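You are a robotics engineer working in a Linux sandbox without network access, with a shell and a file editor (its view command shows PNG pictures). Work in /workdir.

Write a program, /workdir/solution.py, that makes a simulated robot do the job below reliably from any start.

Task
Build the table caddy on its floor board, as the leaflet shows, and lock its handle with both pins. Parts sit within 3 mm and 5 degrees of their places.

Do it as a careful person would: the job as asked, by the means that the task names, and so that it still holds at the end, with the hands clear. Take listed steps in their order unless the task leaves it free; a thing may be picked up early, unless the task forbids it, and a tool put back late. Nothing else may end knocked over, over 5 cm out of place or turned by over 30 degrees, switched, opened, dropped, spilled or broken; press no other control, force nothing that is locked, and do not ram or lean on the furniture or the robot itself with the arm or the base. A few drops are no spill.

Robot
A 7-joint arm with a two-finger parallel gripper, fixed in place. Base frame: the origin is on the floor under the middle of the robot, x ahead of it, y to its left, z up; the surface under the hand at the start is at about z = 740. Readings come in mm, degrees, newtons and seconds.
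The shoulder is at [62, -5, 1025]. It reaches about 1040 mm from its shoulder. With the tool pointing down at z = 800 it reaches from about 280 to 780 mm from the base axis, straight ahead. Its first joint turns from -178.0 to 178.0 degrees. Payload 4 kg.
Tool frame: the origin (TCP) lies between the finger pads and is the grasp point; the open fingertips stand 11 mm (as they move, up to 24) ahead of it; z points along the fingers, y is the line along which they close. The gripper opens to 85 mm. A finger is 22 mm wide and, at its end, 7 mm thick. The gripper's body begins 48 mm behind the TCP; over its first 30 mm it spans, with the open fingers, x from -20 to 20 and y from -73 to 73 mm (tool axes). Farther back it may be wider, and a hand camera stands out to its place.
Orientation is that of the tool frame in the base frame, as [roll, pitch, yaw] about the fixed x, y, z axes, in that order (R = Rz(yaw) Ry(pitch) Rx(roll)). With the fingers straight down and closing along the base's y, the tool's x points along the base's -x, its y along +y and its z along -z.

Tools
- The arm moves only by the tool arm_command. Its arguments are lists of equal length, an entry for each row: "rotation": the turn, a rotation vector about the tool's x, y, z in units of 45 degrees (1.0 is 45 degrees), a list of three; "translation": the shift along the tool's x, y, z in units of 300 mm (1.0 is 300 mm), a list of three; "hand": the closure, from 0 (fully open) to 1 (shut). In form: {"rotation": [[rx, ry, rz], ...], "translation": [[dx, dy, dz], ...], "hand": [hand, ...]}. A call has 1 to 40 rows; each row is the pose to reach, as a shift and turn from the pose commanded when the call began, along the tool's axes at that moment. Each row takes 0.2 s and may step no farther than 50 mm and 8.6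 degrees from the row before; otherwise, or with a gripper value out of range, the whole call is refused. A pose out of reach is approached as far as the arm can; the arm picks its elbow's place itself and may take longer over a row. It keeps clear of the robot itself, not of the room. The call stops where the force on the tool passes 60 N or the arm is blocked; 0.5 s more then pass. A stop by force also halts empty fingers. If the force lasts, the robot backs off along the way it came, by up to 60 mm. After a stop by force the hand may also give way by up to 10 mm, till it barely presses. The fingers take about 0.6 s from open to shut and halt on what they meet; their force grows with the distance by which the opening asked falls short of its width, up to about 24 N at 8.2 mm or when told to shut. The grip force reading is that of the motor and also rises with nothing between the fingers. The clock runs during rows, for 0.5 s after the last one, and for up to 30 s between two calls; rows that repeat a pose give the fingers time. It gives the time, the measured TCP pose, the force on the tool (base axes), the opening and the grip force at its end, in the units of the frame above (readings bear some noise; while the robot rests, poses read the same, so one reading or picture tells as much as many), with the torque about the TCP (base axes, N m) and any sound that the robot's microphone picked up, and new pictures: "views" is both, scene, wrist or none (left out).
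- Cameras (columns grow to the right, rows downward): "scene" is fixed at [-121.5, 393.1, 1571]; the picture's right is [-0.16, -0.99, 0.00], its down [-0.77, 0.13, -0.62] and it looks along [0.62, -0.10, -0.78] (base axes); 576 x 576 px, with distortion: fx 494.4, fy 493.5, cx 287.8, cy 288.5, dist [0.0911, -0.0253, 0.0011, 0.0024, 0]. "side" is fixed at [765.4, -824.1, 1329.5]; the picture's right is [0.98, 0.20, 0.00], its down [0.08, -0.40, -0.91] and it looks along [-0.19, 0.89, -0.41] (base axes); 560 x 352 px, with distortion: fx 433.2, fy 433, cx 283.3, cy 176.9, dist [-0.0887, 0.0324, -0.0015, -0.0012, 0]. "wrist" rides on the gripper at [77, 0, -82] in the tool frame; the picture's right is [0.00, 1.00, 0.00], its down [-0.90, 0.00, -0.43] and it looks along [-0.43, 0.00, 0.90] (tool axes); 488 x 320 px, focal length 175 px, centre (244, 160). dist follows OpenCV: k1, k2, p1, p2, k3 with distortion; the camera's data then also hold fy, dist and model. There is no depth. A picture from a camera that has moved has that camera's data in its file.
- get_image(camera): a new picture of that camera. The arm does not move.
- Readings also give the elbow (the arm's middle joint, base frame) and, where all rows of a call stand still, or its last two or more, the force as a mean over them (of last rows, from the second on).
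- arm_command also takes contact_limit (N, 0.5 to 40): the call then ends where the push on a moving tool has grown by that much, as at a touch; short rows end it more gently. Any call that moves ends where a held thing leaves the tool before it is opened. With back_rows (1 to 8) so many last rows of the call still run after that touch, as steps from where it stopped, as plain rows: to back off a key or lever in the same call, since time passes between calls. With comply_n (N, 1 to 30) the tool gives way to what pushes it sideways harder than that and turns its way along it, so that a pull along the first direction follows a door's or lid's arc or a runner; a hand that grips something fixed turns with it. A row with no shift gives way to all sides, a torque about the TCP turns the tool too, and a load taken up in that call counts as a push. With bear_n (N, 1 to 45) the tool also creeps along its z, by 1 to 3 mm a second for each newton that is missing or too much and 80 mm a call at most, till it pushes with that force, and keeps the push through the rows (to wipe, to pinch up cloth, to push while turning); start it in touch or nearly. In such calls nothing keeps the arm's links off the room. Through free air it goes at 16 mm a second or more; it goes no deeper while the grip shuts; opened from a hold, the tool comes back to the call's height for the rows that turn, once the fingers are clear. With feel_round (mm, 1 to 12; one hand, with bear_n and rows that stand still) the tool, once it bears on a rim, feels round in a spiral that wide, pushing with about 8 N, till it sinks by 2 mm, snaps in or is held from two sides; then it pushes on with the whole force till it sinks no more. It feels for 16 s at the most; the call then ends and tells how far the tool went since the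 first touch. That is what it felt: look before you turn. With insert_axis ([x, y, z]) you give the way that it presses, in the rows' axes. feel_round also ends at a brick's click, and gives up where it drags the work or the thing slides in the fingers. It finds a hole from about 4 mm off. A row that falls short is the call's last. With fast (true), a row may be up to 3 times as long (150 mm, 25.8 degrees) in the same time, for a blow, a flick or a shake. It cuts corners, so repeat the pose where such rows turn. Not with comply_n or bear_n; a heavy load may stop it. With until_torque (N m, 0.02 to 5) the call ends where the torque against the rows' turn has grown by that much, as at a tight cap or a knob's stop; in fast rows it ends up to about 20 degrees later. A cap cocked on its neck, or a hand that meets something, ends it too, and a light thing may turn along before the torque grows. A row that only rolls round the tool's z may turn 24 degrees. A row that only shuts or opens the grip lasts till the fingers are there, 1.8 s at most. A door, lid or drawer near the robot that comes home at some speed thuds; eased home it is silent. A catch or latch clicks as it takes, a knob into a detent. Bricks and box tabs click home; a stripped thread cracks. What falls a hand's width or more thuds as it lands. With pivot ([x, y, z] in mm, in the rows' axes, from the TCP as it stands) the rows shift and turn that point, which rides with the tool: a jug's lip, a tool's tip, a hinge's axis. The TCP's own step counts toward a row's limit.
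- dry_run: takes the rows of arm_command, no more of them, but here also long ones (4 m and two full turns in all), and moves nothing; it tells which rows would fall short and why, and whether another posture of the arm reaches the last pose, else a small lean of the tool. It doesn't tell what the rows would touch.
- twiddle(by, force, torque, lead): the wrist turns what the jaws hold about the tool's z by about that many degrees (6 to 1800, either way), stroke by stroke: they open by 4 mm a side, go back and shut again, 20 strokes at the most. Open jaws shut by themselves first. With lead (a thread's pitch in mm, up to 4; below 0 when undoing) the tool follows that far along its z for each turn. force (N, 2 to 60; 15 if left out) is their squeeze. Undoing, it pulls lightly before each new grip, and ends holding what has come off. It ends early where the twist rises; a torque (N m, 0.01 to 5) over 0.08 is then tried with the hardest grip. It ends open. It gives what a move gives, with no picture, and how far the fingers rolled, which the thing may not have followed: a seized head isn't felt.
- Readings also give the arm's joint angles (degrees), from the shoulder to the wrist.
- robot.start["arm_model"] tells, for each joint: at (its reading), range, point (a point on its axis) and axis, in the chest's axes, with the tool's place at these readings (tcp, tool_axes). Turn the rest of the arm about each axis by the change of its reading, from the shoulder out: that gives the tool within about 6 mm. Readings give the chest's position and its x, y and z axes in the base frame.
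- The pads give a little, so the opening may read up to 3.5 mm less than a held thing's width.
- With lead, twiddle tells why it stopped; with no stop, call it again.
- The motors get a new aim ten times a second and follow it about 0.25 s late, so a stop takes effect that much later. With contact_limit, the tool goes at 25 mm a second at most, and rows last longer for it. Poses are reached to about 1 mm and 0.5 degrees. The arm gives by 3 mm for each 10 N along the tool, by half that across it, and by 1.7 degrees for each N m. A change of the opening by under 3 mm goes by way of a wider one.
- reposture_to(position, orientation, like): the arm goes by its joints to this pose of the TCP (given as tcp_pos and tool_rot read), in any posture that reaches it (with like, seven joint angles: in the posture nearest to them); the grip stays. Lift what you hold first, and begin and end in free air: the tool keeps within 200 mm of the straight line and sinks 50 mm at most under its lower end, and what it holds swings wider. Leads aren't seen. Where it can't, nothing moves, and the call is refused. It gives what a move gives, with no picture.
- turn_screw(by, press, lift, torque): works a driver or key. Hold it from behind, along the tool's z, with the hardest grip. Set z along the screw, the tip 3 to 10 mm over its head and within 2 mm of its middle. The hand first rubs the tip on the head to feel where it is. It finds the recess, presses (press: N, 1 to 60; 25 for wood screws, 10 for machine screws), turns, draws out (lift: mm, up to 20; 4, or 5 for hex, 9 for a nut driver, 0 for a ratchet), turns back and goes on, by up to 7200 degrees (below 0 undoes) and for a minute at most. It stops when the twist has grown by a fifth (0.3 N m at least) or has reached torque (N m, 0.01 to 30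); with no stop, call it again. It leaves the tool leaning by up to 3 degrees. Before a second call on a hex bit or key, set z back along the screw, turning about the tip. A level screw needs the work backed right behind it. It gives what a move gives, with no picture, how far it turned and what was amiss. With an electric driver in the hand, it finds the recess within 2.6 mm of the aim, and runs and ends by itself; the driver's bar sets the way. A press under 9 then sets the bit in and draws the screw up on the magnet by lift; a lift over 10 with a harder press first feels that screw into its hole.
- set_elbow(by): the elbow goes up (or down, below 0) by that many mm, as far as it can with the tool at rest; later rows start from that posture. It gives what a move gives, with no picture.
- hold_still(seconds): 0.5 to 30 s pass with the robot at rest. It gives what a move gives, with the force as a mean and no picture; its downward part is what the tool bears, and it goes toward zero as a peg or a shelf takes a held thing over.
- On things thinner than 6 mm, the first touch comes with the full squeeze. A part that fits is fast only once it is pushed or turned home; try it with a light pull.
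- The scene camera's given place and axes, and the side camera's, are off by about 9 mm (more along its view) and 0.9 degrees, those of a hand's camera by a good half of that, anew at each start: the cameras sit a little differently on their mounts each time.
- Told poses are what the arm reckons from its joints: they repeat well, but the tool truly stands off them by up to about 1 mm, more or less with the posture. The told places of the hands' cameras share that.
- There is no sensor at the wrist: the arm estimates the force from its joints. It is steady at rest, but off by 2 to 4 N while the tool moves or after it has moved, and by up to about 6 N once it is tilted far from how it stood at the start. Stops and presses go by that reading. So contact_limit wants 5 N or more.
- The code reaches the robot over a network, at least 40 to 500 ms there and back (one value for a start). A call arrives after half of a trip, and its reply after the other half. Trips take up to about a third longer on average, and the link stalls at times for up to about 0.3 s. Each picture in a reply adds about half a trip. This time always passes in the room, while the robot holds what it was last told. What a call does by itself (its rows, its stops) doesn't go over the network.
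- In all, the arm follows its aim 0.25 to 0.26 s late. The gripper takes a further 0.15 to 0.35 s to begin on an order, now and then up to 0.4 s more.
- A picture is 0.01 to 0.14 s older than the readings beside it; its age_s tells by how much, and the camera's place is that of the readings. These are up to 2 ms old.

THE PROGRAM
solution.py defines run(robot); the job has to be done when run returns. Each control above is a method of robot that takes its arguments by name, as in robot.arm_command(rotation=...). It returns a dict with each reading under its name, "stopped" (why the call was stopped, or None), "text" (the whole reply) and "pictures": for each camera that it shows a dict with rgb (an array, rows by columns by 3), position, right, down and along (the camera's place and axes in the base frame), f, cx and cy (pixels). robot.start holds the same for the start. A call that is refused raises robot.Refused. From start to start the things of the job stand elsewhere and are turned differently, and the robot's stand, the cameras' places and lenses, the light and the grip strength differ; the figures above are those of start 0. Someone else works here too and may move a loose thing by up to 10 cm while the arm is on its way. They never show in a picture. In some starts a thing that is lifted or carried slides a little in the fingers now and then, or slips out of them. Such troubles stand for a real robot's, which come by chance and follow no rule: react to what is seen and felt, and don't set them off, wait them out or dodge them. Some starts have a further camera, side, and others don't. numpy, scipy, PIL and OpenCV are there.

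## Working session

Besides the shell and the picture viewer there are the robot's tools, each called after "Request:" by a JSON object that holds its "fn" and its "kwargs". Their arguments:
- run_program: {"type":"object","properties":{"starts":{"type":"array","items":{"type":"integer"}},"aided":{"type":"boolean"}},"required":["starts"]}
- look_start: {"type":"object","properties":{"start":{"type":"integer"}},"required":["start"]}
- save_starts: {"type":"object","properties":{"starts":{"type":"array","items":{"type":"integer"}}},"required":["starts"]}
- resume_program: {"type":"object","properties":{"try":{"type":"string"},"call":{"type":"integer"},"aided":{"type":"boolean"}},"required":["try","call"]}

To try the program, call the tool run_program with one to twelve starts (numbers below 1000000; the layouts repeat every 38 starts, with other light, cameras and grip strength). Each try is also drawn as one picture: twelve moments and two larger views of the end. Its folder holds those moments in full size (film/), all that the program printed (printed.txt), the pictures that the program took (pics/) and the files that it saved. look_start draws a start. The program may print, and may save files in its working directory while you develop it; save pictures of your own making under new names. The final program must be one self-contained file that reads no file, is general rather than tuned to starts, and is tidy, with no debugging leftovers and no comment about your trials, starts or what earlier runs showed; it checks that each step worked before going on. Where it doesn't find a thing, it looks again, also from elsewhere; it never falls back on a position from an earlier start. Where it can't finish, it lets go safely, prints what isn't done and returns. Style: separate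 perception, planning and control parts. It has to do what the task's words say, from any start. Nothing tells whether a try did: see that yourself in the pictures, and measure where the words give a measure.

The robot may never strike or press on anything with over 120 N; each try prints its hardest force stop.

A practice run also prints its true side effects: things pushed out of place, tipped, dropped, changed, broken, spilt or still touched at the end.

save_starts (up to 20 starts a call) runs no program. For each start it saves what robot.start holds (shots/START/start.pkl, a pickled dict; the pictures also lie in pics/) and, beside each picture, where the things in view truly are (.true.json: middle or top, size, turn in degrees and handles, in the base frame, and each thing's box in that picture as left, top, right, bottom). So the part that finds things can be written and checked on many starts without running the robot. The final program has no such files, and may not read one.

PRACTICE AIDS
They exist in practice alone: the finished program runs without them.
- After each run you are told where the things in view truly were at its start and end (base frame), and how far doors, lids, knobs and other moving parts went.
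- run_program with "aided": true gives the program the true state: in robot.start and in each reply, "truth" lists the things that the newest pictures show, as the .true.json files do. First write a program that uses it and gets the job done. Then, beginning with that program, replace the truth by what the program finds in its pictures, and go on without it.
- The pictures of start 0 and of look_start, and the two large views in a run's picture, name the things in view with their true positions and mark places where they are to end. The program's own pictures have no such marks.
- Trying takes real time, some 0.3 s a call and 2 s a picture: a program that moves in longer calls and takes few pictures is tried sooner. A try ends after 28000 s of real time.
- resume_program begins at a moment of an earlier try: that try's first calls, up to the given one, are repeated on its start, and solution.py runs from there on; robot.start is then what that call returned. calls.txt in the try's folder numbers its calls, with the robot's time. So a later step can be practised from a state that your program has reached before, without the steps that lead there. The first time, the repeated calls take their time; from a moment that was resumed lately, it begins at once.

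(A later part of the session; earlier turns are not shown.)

```bash
cd /workdir; cat src/a_models.py src/b_fit.py | head -c 29500
```

```text
"""Builds the table caddy: end boards, side rails, divider, handle bar and two pins.

Sections: geometry, models of the parts and of the hand, perception, planning, control, the job.
Lengths are in mm and angles in degrees; a pose is a 4 x 4 matrix in the robot's base frame.
"""
import collections
import contextlib
import functools
import itertools

import cv2
import numpy as np
from scipy.spatial import cKDTree
from scipy.spatial.transform import Rotation

# ======================================================================================
# Geometry
# ======================================================================================

X, Y, Z = np.eye(3)


def turn(vector):
    """Rotation matrix of a rotation vector in degrees."""
    return Rotation.from_rotvec(np.asarray(vector, float), degrees=True).as_matrix()


def turn_vector(matrix):
    return Rotation.from_matrix(matrix).as_rotvec(degrees=True)


def pose(position=(0, 0, 0), rotation=None):
    result = np.eye(4)
    result[:3, 3] = position
    if rotation is not None:
        result[:3, :3] = rotation
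    return result


def flat(x, y, z, yaw=0.0):
    return pose((x, y, z), turn(Z * yaw))


def inverse(frame):
    return pose(-frame[:3, :3].T @ frame[:3, 3], frame[:3, :3].T)


def apply(frame, points):
    return np.asarray(points, float) @ frame[:3, :3].T + frame[:3, 3]


def shifted(frame, offset):
    return pose(frame[:3, 3] + offset, frame[:3, :3])


def unit(vector):
    return vector / np.maximum(np.linalg.norm(vector, axis=-1, keepdims=True), 1e-9)


def bearing(vector):
    return np.degrees(np.arctan2(vector[1], vector[0]))


def wrap(angle):
    return (angle + 180.0) % 360.0 - 180.0


def gap(first, second):
    """Distance and angle between two poses."""
    return (np.linalg.norm(first[:3, 3] - second[:3, 3]),
            np.linalg.norm(turn_vector(first[:3, :3].T @ second[:3, :3])))


def in_pad_plane(change):
    """What is left of a change of pose, in the tool's axes, once flat pads have closed on the thing."""
    return pose(change[:3, 3] * (1, 0, 1), turn(turn_vector(change[:3, :3]) * Y))


class Boxes:
    """A set of oriented boxes, for lines of sight and for clearances."""

    def __init__(self, centre, half, axes):
        self.centre = np.reshape(centre, (-1, 3)).astype(float)
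        self.half = np.reshape(half, (-1, 3)).astype(float)
        self.axes = np.reshape(axes, (-1, 3, 3)).astype(float)

    @staticmethod
    def span(x, y, z):
        limits = np.sort(np.array([x, y, z], float))
        return Boxes(limits.mean(1), (limits[:, 1] - limits[:, 0]) / 2, np.eye(3))

    @staticmethod
    def beam(start, end, side, half_side, half_other, overhang=0.0):
        """A box from one point to another, with one of its cross axes along `side`."""
        start, end = np.asarray(start, float), np.asarray(end, float)
        along = unit(end - start)
        other = unit(np.cross(along, side))
        axes = np.column_stack([np.cross(other, along), other, along])
        return Boxes((start + end) / 2, (half_side, half_other, np.linalg.norm(end - start) / 2 + overhang), axes)

    @staticmethod
    def join(sets):
        sets = list(sets)
        if not sets:
            return Boxes([], [], [])
        return Boxes(*(np.concatenate([getattr(s, name) for s in sets]) for name in ("centre", "half", "axes")))

    def subset(self, chosen):
        return Boxes(self.centre[chosen], self.half[chosen], self.axes[chosen])

    def moved(self, frame):
        return Boxes(apply(frame, self.centre), self.half, frame[:3, :3] @ self.axes)

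    def grown(self, margin):
        return Boxes(self.centre, self.half + margin, self.axes)

    def corners(self):
        signs = np.array(list(itertools.product((-1, 1), repeat=3)))
        return (self.centre[:, None] + np.einsum("bij,bkj->bki", self.axes, signs * self.half[:, None])).reshape(-1, 3)

    def distance_to(self, points):
        """Signed distance of each point to the nearest box (negative inside)."""
        excess = np.abs(np.einsum("pbi,bij->pbj", points[:, None] - self.centre, self.axes)) - self.half
        return (np.linalg.norm(np.maximum(excess, 0), axis=2) + np.minimum(excess.max(2), 0)).min(1)

    def hide(self, eye, points):
        """For each point, whether a box lies between it and the eye."""
        hidden = np.zeros(len(points), bool)
        rays = points - eye
        length = np.linalg.norm(rays, axis=1)
        offset = self.centre - eye
        along = offset @ (rays / length[:, None]).T
        radius = np.linalg.norm(self.half, axis=1)[:, None]
        near = ((offset ** 2).sum(1)[:, None] - along ** 2 < radius ** 2) & (along - radius < length)
        box, ray = np.nonzero(near)
        origin = np.einsum("bi,bij->bj", -offset, self.axes)[box]
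        step = np.einsum("ni,nij->nj", rays[ray], self.axes[box])
        step[np.abs(step) < 1e-9] = 1e-9
        first, second = (-self.half[box] - origin) / step, (self.half[box] - origin) / step
        enter, leave = np.minimum(first, second).max(1), np.maximum(first, second).min(1)
        hidden[ray[(enter < leave) & (enter < 1 - 0.5 / length[ray]) & (leave > 0)]] = True
        return hidden

    def clearance(self, other, enough=40.0):
        """A lower bound of the distance between two sets (separating axes), capped at `enough`."""
        offset = other.centre - self.centre[:, None]
        reach = np.linalg.norm(self.half, axis=1)[:, None] + np.linalg.norm(other.half, axis=1)
        i, j = np.nonzero(np.linalg.norm(offset, axis=2) - reach < enough)
        if len(i) == 0:
            return enough
        a, b = self.axes[i].transpose(0, 2, 1), other.axes[j].transpose(0, 2, 1)
        crossed = np.cross(a[:, :, None], b[:, None]).reshape(-1, 9, 3)
        size = np.linalg.norm(crossed, axis=2, keepdims=True)
        axes = np.concatenate([a, b, np.where(size > 0.05, crossed / np.maximum(size, 0.05), a[:, :1])], axis=1)
        apart = (np.abs(axes @ offset[i, j][..., None]) - np.abs(axes @ self.axes[i]) @ self.half[i][..., None]
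                 - np.abs(axes @ other.axes[j]) @ other.half[j][..., None])
        return min(enough, apart.max(1).min())


# ======================================================================================
# Models
# ======================================================================================

TABLE_Z = 740.0
TABLE = Boxes.span((-2000, 2000), (-2000, 2000), (TABLE_Z - 50, TABLE_Z))
SLOT_X = 95.0          # end boards from the middle of the floor
RAIL_Y = 42.0          # side rails from the middle of the floor
RAIL_Z = 42.0          # middle of rails and divider above the floor
HOLE_Z = 145.0         # the handle's axis above the floor
END_TOP = 171.0
TENON = 15.4
PIN_X = 106.0          # pin holes from the middle of the handle bar
PIN_SHANK = 24.0
PIN_HEAD = 32.0
LEAFLET_LEAN = 28.5
LEAFLET_HEIGHT = 301.0


class Shape:
    """A rigid thing: its edges (two ends, two face normals), its solid boxes and its wood."""

    def __init__(self, wood, edges, boxes, twins=()):
        self.wood = wood
        self.edges = np.array(edges, float).reshape(-1, 4, 3)
        self.boxes = Boxes.join(boxes)
        self.twins = [np.eye(4)] + [pose(rotation=turn(axis * 180)) for axis in twins]
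        self.corners = self.boxes.corners()
        self.low, self.high = self.corners.min(0), self.corners.max(0)
        self.middle = (self.low + self.high) / 2
        self.long_axis = np.eye(3)[np.argmax(self.high - self.low)]


def prism_edges(outline, half, frame=np.eye(4)):
    """Edges of an x-z outline (anticlockwise; clockwise for a hole) drawn out along y."""
    points = np.array([(x, 0.0, z) for x, z in outline])
    following = np.roll(points, -1, axis=0)
    normals = unit(np.cross(Y, following - points))
    edges = []
    for i, (a, b, normal) in enumerate(zip(points, following, normals)):
        edges += [(a + side * half * Y, b + side * half * Y, normal, side * Y) for side in (-1, 1)]
        if normal @ normals[i - 1] < 0.9:
            edges.append((a - half * Y, a + half * Y, normal, normals[i - 1]))
    return [(*apply(frame, edge[:2]), *(np.array(edge[2:]) @ frame[:3, :3].T)) for edge in edges]


def post_edges(rings, frame=np.eye(4)):
    """Edges of a stack of rectangles (half x, half y, z), lowest first."""
    signs = np.array([(1, -1), (1, 1), (-1, 1), (-1, -1)])
    points = np.array([[(sx * hx, sy * hy, z) for sx, sy in signs] for hx, hy, z in rings], float)
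    sides = unit(np.cross(np.roll(points, -1, axis=1)[:-1] - points[:-1], points[1:] - points[:-1]))
    faces = np.concatenate([np.tile(-Z, (1, 4, 1)), sides, np.tile(Z, (1, 4, 1))])
    edges = []
    for level, i in itertools.product(range(len(rings)), range(4)):
        edges.append((points[level, i], points[level, (i + 1) % 4], faces[level, i], faces[level + 1, i]))
        if level:
            edges.append((points[level - 1, i], points[level, i], faces[level, i], faces[level, i - 1]))
    return [(*apply(frame, edge[:2]), *(np.array(edge[2:]) @ frame[:3, :3].T)) for edge in edges]


def mirrored(right_half):
    return list(right_half) + [(-x, z) for x, z in reversed(right_half)]


def opening(x, z, half_x, half_z):
    return [(x - half_x, z - half_z), (x - half_x, z + half_z), (x + half_x, z + half_z), (x + half_x, z - half_z)]


def both_sides(x, y, z):
    return [Boxes.span(np.multiply(x, side), y, z) for side in (-1, 1)]


def floor_shape():
    """Origin in the middle of the top face; x is the long way."""
    lying = pose((0, 0, -8), turn(X * 90))
    edges = prism_edges(mirrored([(120, -56), (120, 56)]), 8, lying)
    for side in (-1, 1):
        rim = prism_edges(opening(side * SLOT_X, 0, 6.3, 20.3), 8, lying)
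        edges += [edge for edge in rim if min(edge[0][2], edge[1][2]) > -1]
    z = (-16, 0)
    boxes = [Boxes.span((-88.7, 88.7), (-56, 56), z), Boxes.span((-120, 120), (20.3, 56), z),
             Boxes.span((-120, 120), (-56, -20.3), z), *both_sides((101.3, 120), (-56, 56), z)]
    return Shape("orange", edges, boxes, [Z])


def end_board_shape():
    """Origin in the middle of the shoulder line above the tenon; y is the thickness."""
    outline = mirrored([(20, -TENON), (20, 0), (56, 0), (56, 60), (47.4, 60), (46.35, 59), (46.35, 42), (37.65, 42),
                        (37.65, 59), (36.6, 60), (33, 60), (20, 115), (20, 158), (17, 166), (10, END_TOP)])
    edges = [edge for edge in prism_edges(outline, 6) if max(edge[0][2], edge[1][2]) > -0.1
             and min(edge[0][2], edge[1][2]) > -0.1]
    edges += post_edges([(19, 4.5, -TENON), (20, 6, 1.8 - TENON), (20, 6, 0)])[:-8]
    edges += [(np.array([sx * 20, sy * 6, 1.8 - TENON]), np.array([sx * 20, sy * 6, 0]), sx * X, sy * Y)
              for sx in (-1, 1) for sy in (-1, 1)]
    edges += prism_edges(opening(0, HOLE_Z, 8.5, 8.5), 6)
    y = (-6, 6)
    boxes = [Boxes.span((-20, 20), y, (1.8 - TENON, HOLE_Z - 8.5)), Boxes.span((-19, 19), (-4.5, 4.5), (-TENON, 0)),
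             Boxes.span((-56, 56), y, (0, 42)), Boxes.span((-37.6, 37.6), y, (42, 59.6)),
             Boxes.span((-16.5, 16.5), y, (HOLE_Z + 8.5, 166)), Boxes.span((-10, 10), y, (166, END_TOP)),
             *both_sides((46.4, 56), y, (42, 59.8)), *both_sides((8.5, 20), y, (HOLE_Z - 8.5, 158.5))]
    boxes += [Boxes.beam((side * 26.2, 0, 58.4), (side * 13.2, 0, 113.4), Y, 6, 7) for side in (-1, 1)]
    return Shape("orange", edges, boxes, [Z])


def slat_shape(half_length, notch_x, notch_half, top_notch):
    """A side rail or the divider. Origin in its middle; y is the thickness; the two notches face down."""
    inner, outer = notch_x - notch_half, notch_x + notch_half
    half = [(inner - 1.2, -18), (inner, -16.8), (inner, 0), (outer, 0), (outer, -16.8), (outer + 1.2, -18),
            (half_length, -18), (half_length, 14), (half_length - 4, 18)]
    if top_notch:
        half += [(top_notch + 1.2, 18), (top_notch, 16.8), (top_notch, 0)]
    y = (-4, 4)
    boxes = [Boxes.span((-inner, inner), y, (-18, 0)), *both_sides((outer, half_length), y, (-18, 14)),
             *both_sides((top_notch + 0.6 if top_notch else 0, half_length - 3.8), y, (0, 18))]
    return Shape("pale", prism_edges(mirrored(half), 4), boxes, [Z])


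def bar_shape():
    """Origin in its middle; x is the long way and the pin holes run along z."""
    edges = post_edges([(5.3, 5.3, -124.9), (8, 8, -120), (8, 8, 120), (5.3, 5.3, 124.9)], pose(rotation=turn(Y * 90)))
    for side in (-1, 1):
        rim = prism_edges(opening(side * PIN_X, 0, 3.3, 3.3), 8, pose(rotation=turn(X * 90)))
        edges += [edge for edge in rim if abs(edge[0][2] - edge[1][2]) < 1]
    boxes = [Boxes.span((-120, 120), (-8, 8), (-8, 8)), Boxes.span((-124.9, 124.9), (-5.3, 5.3), (-5.3, 5.3))]
    return Shape("yellow", edges, boxes, [X, Y, Z])


def pin_shape():
    """Origin under the head; y is the thickness. Its edges are rounded, so it looks a little smaller than it is."""
    tip, taper = 0.3 - PIN_SHANK, 4 - PIN_SHANK
    edges = post_edges([(7.5, 3.5, 0.5), (7.5, 3.5, PIN_HEAD - 0.5)])
    edges += [edge for edge in post_edges([(1.4, 1.4, tip), (2.65, 2.65, taper), (2.65, 2.65, 0)])
              if min(edge[0][2], edge[1][2]) < -1]
    boxes = [Boxes.span((-7.5, 7.5), (-3.5, 3.5), (0.5, PIN_HEAD - 0.5)),
             Boxes.span((-2.65, 2.65), (-2.65, 2.65), (taper, 0.5)), Boxes.span((-1.4, 1.4), (-1.4, 1.4), (tip, 0))]
    return Shape("dark", edges, boxes, [Z])


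def parts_board_shape(holders, pockets=()):
    """Origin in the middle of the board's top.

    Holders are blocks (x, y, half x, half y, height); `pockets` has the half sizes of the first ones' hollows.
    """
    edges = post_edges([(105, 135, -9), (105, 135, 0)])
    boxes = [Boxes.span((-105, 105), (-135, 135), (-9, 0))]
    for (x, y, half_x, half_y, height), pocket in itertools.zip_longest(holders, pockets):
        edges += post_edges([(half_x, half_y, 0), (half_x, half_y, height)], pose((x, y, 0)))[4:]
        walls = [Boxes.span((-half_x, half_x), (-half_y, half_y), (0, height))]
        if pocket:
            walls = both_sides((pocket[0], half_x), (-half_y, half_y), (0, height))
            walls += [Boxes.span((-half_x, half_x), (side * pocket[1], side * half_y), (0, height)) for side in (-1, 1)]
        boxes.append(Boxes.join(walls).moved(pose((x, y, 0))))
    return Shape("board", edges, boxes)


def leaflet_shape():
    """Origin in the middle of the sheet's lower edge; the sheet leans back toward +y."""
    leaning = pose(rotation=turn(X * -LEAFLET_LEAN))
    edges = post_edges([(210, 0.5, 0), (210, 0.5, LEAFLET_HEIGHT)], leaning)
    edges = [edge for edge in edges if min(apply(inverse(leaning), edge[:2])[:, 1]) < 0]
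    return Shape("paper", edges, [Boxes.span((-210, 210), (-0.5, 0.5), (0, LEAFLET_HEIGHT)).moved(leaning)])


FLOOR = floor_shape()
END_BOARD = end_board_shape()
RAIL = slat_shape(116, SLOT_X, 6.35, 4.35)
DIVIDER = slat_shape(56, RAIL_Y, 4.35, 0)
BAR = bar_shape()
PIN = pin_shape()
LEAFLET = leaflet_shape()

# In the leaflet's frame: the table top, and the wall shelf over it with whatever stands beyond the table's two ends.
TABLE_TOP = Boxes.span((-600, 600), (-400, 250), (-1, 1))
SURROUNDINGS = Boxes.join([Boxes.span((-900, 900), (-150, 300), (678, 850)),
                           *both_sides((680, 900), (-900, 300), (0, 850))])

END_KIT = parts_board_shape([(-60, 45, 18.9, 33, 17.9), (5, 45, 18.9, 33, 17.9), (70, -60, 11.7, 11.7, 26),
                             (70, 20, 11.7, 11.7, 26), (-30, -93.8, 20, 4, 12), (-30, -76.2, 20, 4, 12)],
                            [(6.9, 21), (6.9, 21), (3.7, 3.7), (3.7, 3.7)])
RAIL_KIT = parts_board_shape([(x + side * 8.8, y, 4, 12, 12) for x in (15, 73) for y in (-60, 60) for side in (-1, 1)])
KITS = {"end kit": END_KIT, "rail kit": RAIL_KIT}

# Each part: its shape, the board that it is delivered on and its place there.
PARTS = {
    "end board 1": (END_BOARD, "end kit", flat(5, 45, 17.9, 90)),
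    "end board 2": (END_BOARD, "end kit", flat(-60, 45, 17.9, 90)),
    "side rail 1": (RAIL, "rail kit", flat(15, 0, 18, 90)),
    "side rail 2": (RAIL, "rail kit", flat(73, 0, 18, 90)),
    "divider": (DIVIDER, "end kit", flat(-30, -85, 18, 0)),
    "pin 1": (PIN, "end kit", flat(70, -60, 26, 90)),
    "pin 2": (PIN, "end kit", flat(70, 20, 26, 90)),
}

HOLDER_DEPTH = {END_BOARD: TENON, RAIL: 12.0, DIVIDER: 12.0, PIN: PIN_SHANK}

# Slots in which a slat can stand on end: the board, the slot's foot, its depth and how far the slat may lean in it.
STANDS = [*(("end kit", flat(x, 45, 0, 90), 18.0, 13) for x in (-60, 5)), ("end kit", flat(-30, -85, 0), 12.0, 5),
          *(("rail kit", flat(x, y, 0, 90), 12.0, 5) for x in (15, 73) for y in (-60, 60))]
STAND_DEPTH = max(stand[2] for stand in STANDS)

# Where the leaflet puts the parts: the pins in the handle bar's frame, the others in the floor board's.
SEATS = {
    END_BOARD: [flat(x, 0, 0, 90) for x in (-SLOT_X, SLOT_X)],
    RAIL: [flat(0, y, RAIL_Z) for y in (-RAIL_Y, RAIL_Y)],
    DIVIDER: [flat(0, 0, RAIL_Z, 90)],
    BAR: [flat(0, 0, HOLE_Z)],
    PIN: [flat(x, 0, 8, 90) for x in (-PIN_X, PIN_X)],
}
SEAT_DEPTH = {END_BOARD: TENON, RAIL: 36.0, DIVIDER: 36.0, PIN: PIN_SHANK}

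FULL_OPENING = 85.0
HAND_CAMERA = np.array([77.0, 0.0, -82.0])


def fingertip(width):
    """How far the fingertips stand ahead of the TCP at this opening."""
    return np.sqrt(57.15 ** 2 - (width / 2 - 5.7) ** 2) - 32.9


@functools.lru_cache(64)
def finger_boxes(width):
    """The two pads with their backs, in the tool frame."""
    tip, inner = fingertip(width), width / 2
    boxes = []
    for side in (-1, 1):
        y = side * np.array([inner, inner + 6.5])
        boxes += [Boxes.span((-11, 11), y, (tip - 37.5, tip - 2.5)), Boxes.span((-8.5, 8.5), y, (tip - 3, tip)),
                  Boxes.span((-7.5, 7.5), side * np.array([inner + 6.5, inner + 13.5]), (tip - 45, tip - 6))]
    return Boxes.join(boxes)


@functools.lru_cache(64)
def palm_boxes(width):
    """The finger links, the gripper's body, its cameras and the wrist, in the tool frame."""
    tip, inner, share = fingertip(width), width / 2, width / FULL_OPENING
    boxes = [Boxes.span((-20, 20), (-24, 24), (-70, -48.5)), Boxes.span((-20, 20), (-43, 43), (-102, -64)),
             Boxes.span((-56, -34), (-18, 18), (-122, -83)), Boxes.span((35, 82), (-46, 46), (-170, -136)),
             Boxes((84, 0, -97), (13, 14, 13), turn(Y * -25.4)), Boxes.beam((35, 0, -122), (72, 0, -107), Y, 8, 5)]
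    for yaw in (0, 45):
        boxes += [Boxes((0, 0, -150), (36, 36, 50), turn(Z * yaw)), Boxes((0, 0, -280), (43, 43, 80), turn(Z * yaw))]
    for side in (-1, 1):
        joint, heel = (0, side * (inner + 7), tip - 43), (0, side * (inner + 25), tip - 50)
        knuckle = (0, side * (56 + 22 * share - 15 * share ** 2), -65 - 23 * share)
        boxes += [Boxes.beam((0, side * 12.7, -76), joint, X, 18, 6, 4), Boxes.beam(joint, heel, X, 14, 6, 3),
                  Boxes.beam(heel, knuckle, X, 14, 6.5, 6), Boxes.beam((0, side * 31, -84), knuckle, X, 8, 9)]
    return Boxes.join(boxes)


def hand_boxes(width):
    return Boxes.join([finger_boxes(width), palm_boxes(width)])


# ======================================================================================
# Perception
# ======================================================================================

class Body:
    """A thing in the room. Its pose is kept relative to the thing that it sits in, if any."""

    def __init__(self, name, shape, local=None, parent=None):
        self.name, self.shape, self.parent = name, shape, parent
        self.local = np.eye(4) if local is None else local
        self.anchor = self.local        # where it was set down; its play in a socket is reckoned from there

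    @property
    def pose(self):
        return self.parent.pose @ self.local if self.parent else self.local

    def put(self, frame, parent=None):
        self.parent = parent
        self.local = self.anchor = inverse(parent.pose) @ frame if parent else frame

    def boxes(self):
        return self.shape.boxes.moved(self.pose)

    def middle(self):
        return apply(self.pose, self.shape.middle)

    def lineage(self):
        return [self] + (self.parent.lineage() if self.parent else [])


class View:
    """A picture with its camera. `mount` is a Body whose pose corrects the camera's told place."""

    def __init__(self, name, picture, mount, robot_boxes):
        self.name, self.mount, self.robot_boxes = name, mount, robot_boxes
        self.rgb = np.asarray(picture["rgb"])
        self.image = self.rgb.astype(np.float32)
        axes = np.column_stack([picture["right"], picture["down"], picture["along"]])
        self.told = pose(picture["position"], Rotation.from_matrix(axes).as_matrix())
        self.focal = np.array([picture["f"], picture.get("fy") or picture["f"]], float)
        self.centre = np.array([picture["cx"], picture["cy"]], float) - 0.5    # told from the first pixel's corner
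        self.distortion = np.array(picture["dist"], float) if picture.get("dist") is not None else np.zeros(5)
        self.size = np.array(self.rgb.shape[1::-1])
        self.slack = Body("slack", None)

    @property
    def pose(self):
        return self.told @ self.mount.local @ self.slack.local

    def project(self, points):
        """Pixel places (far outside for what is behind or beside the camera) and camera coordinates."""
        local = apply(inverse(self.pose), points)
        plane = local[..., :2] / np.maximum(local[..., 2:], 1.0)
        x, y = plane[..., 0], plane[..., 1]
        k1, k2, p1, p2, k3 = self.distortion
        r2 = x * x + y * y
        scale = 1 + r2 * (k1 + r2 * (k2 + r2 * k3))
        bent = np.stack([x * scale + 2 * p1 * x * y + p2 * (r2 + 2 * x * x),
                         y * scale + p1 * (r2 + 2 * y * y) + 2 * p2 * x * y], axis=-1)
        outside = (local[..., 2] < 15) | (r2 > 1.4 * np.sum((self.size / 2 / self.focal) ** 2))
        return np.where(outside[..., None], -1e4, bent * self.focal + self.centre), local

    def shows(self, pixels, margin=3):
        return np.all((pixels >= margin) & (pixels <= self.size - 1 - margin), axis=-1)

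    def sees(self, points, solids):
        """Which points lie in the picture with nothing in front of them."""
        seen = self.shows(self.project(points)[0])
        seen[seen] = ~Boxes.join([solids, self.robot_boxes]).hide(self.pose[:3, 3], points[seen])
        return seen


def lookup(image, pixels):
    """Bilinear values of an image at an (n, m, 2) array of pixel places."""
    pixels = pixels.astype(np.float32)
    blocks = [cv2.remap(image, pixels[i:i + 30000], None, cv2.INTER_LINEAR, borderMode=cv2.BORDER_REPLICATE)
              for i in range(0, len(pixels), 30000)]
    return np.concatenate(blocks)


class EdgeSamples:
    """Points on the edges of some bodies that a view should show."""

    def __init__(self, view, bodies, solids, spacing=3.0):
        self.view, self.bodies = view, bodies
        eye = view.pose[:3, 3]
        columns = []
        for index, body in enumerate(bodies):
            edges = body.shape.edges
            local_eye = apply(inverse(body.pose), eye)
            middles = edges[:, :2].mean(1)
            facing = np.einsum("eki,ei->ek", edges[:, 2:], unit(local_eye - middles))
            along = edges[:, 1] - edges[:, 0]
            sight = middles - local_eye
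            breadth = np.linalg.norm(np.cross(along, unit(sight)), axis=1)
            pixels = view.focal[0] * breadth / np.linalg.norm(sight, axis=1)
            counts = np.where((facing.max(1) > 0) & (pixels > 2.5), np.clip(pixels / spacing, 1, 70), 0).astype(int)
            edge = np.repeat(np.arange(len(edges)), counts)
            rank = np.arange(len(edge)) - np.repeat(np.cumsum(counts) - counts, counts)
            inset = np.minimum(0.8 / pixels[edge], 0.3)
            share = inset + (1 - 2 * inset) * (rank + 0.5) / counts[edge]
            points = edges[edge, 0] + share[:, None] * along[edge]
            lifted = apply(body.pose, points + 0.15 * unit(edges[edge, 2] + edges[edge, 3]))
            keep = view.sees(lifted, solids) if len(edge) else np.zeros(0, bool)
            columns.append((np.full(keep.sum(), index), edge[keep] + 1000 * index, points[keep],
                            unit(along[edge[keep]]), facing[edge[keep]].min(1) < 0.03))
        self.owner, self.edge, self.points, self.directions, self.outline = (np.concatenate(c) for c in zip(*columns))
        self.count = len(self.owner)
        if self.count:
            self.place()
            crowding = self.nearest_parallel()
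            self.blur = np.minimum(crowding, 3.5 - crowding).clip(0)
            _, edge, members = np.unique(self.edge, return_inverse=True, return_counts=True)
            self.shared_variance = members[edge] * (0.12 + 0.45 * self.blur) ** 2    # one edge's samples err alike

    def place(self):
        frames = np.array([body.pose for body in self.bodies])[self.owner]
        self.world = np.einsum("nij,nj->ni", frames[:, :3, :3], self.points) + frames[:, :3, 3]
        self.pixels, self.local = self.view.project(self.world)
        ahead = self.view.project(self.world + 0.2 * np.einsum("nij,nj->ni", frames[:, :3, :3], self.directions))[0]
        self.tangent = unit(ahead - self.pixels)
        self.normal = self.tangent[:, ::-1] * (-1, 1)

    def nearest_parallel(self):
        """Pixels from each sample to the next edge beside it; close edges blur into one."""
        pairs = cKDTree(self.pixels).query_pairs(5.0, output_type="ndarray")
        i, j = np.concatenate([pairs, pairs[:, ::-1]]).T
        offset = self.pixels[j] - self.pixels[i]
        beside = ((self.edge[i] != self.edge[j]) & (np.abs(np.sum(self.tangent[i] * self.tangent[j], axis=1)) > 0.9)
                  & (np.abs(np.sum(offset * self.tangent[i], axis=1)) < 2.2))
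        distance = np.full(self.count, 9.0)
        np.minimum.at(distance, i[beside], np.abs(np.sum(offset * self.normal[i], axis=1))[beside])
        return distance

    def profile(self, reach):
        """Places along each sample's normal, half a pixel apart, with the picture's slope and contrast there."""
        self.place()
        steps = np.arange(-np.ceil(reach) - 2, np.ceil(reach) + 2.01, 0.5)
        line = self.pixels[:, None] + steps[:, None] * self.normal[:, None]
        colours = sum(lookup(self.view.image, line + shift * self.tangent[:, None]) for shift in (-1, 0, 1)) / 3
        slope = np.linalg.norm(colours[:, 3:] - colours[:, :-3], axis=2)
        level = (colours[:, 1:-2].mean(2) + colours[:, 2:-1].mean(2)) / 2
        return (steps[3:] + steps[:-3]) / 2, slope, slope / (level + 40)

    def measure(self, reach):
        """Offset along the normal to the likeliest edge in the picture, and that edge's contrast."""
        places, slope, contrast = self.profile(reach)
        places, middle, contrast = places[1:-1], slope[:, 1:-1], contrast[:, 1:-1]
        peak = (middle >= slope[:, :-2]) & (middle > slope[:, 2:]) & (np.abs(places) <= reach + 0.25)
        merit = np.where(peak, np.minimum(contrast, 0.35) * np.exp(-0.8 * (places / reach) ** 2), 0)
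        best, rows = merit.argmax(1), np.arange(self.count)
        left, top, right = (slope[rows, best + k] for k in range(3))
        offset = places[best] + 0.25 * (right - left) / np.maximum(2 * top - left - right, 1e-6)
        return offset, np.where(merit[rows, best] > 0, contrast[rows, best], 0.0)

    def jacobian(self, unknowns):
        """Pixels along each sample's normal for each mm and degree that the unknown bodies and cameras move."""
        x, y, z = self.local.T
        scaled = self.normal * self.view.focal / z[:, None]
        pull = np.column_stack([scaled, -(scaled[:, 0] * x + scaled[:, 1] * y) / z]) @ self.view.pose[:3, :3].T
        movers = [(mover, mover.pose, 1, self.owner == i)
                  for i, body in enumerate(self.bodies) for mover in body.lineage()]
        movers += [(mover, self.view.pose, -1, slice(None)) for mover in (self.view.mount, self.view.slack)]
        rows = np.zeros((self.count, len(unknowns), 6))
        for mover, frame, sign, which in movers:
            if mover in unknowns:
                moment = np.cross(self.world[which] - frame[:3, 3], pull[which]) * np.radians(1)
                axes = frame[:3, :3]
                rows[which, unknowns.index(mover)] = sign * np.hstack([pull[which] @ axes, moment @ axes])
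        return rows.reshape(self.count, -1)


def spread(shift, angle):
    """Standard deviations of a pose along and about its own three axes."""
    return np.concatenate([np.broadcast_to(shift, 3), np.broadcast_to(angle, 3)]).astype(float)


def solids_of(bodies):
    return Boxes.join(body.boxes() for body in bodies).grown(-0.05)


def visible_edges(views, bodies, everything):
    solids = solids_of(everything)
    return [samples for samples in (EdgeSamples(view, bodies, solids) for view in views) if samples.count]


def move_by(unknowns, step):
    for body, change in zip(unknowns, step.reshape(-1, 6)):
        body.local = body.local @ pose(change[:3], turn(change[3:]))


def search_edges(views, tracked, everything, freedom):
    """Tries thousands of moves of the bodies in `freedom` (Body: spread) and makes the one that hits most edges."""
    unknowns, deviation = list(freedom), np.concatenate(list(freedom.values()))
    samples = visible_edges(views, tracked, everything)
    if not samples:
        return
   
```

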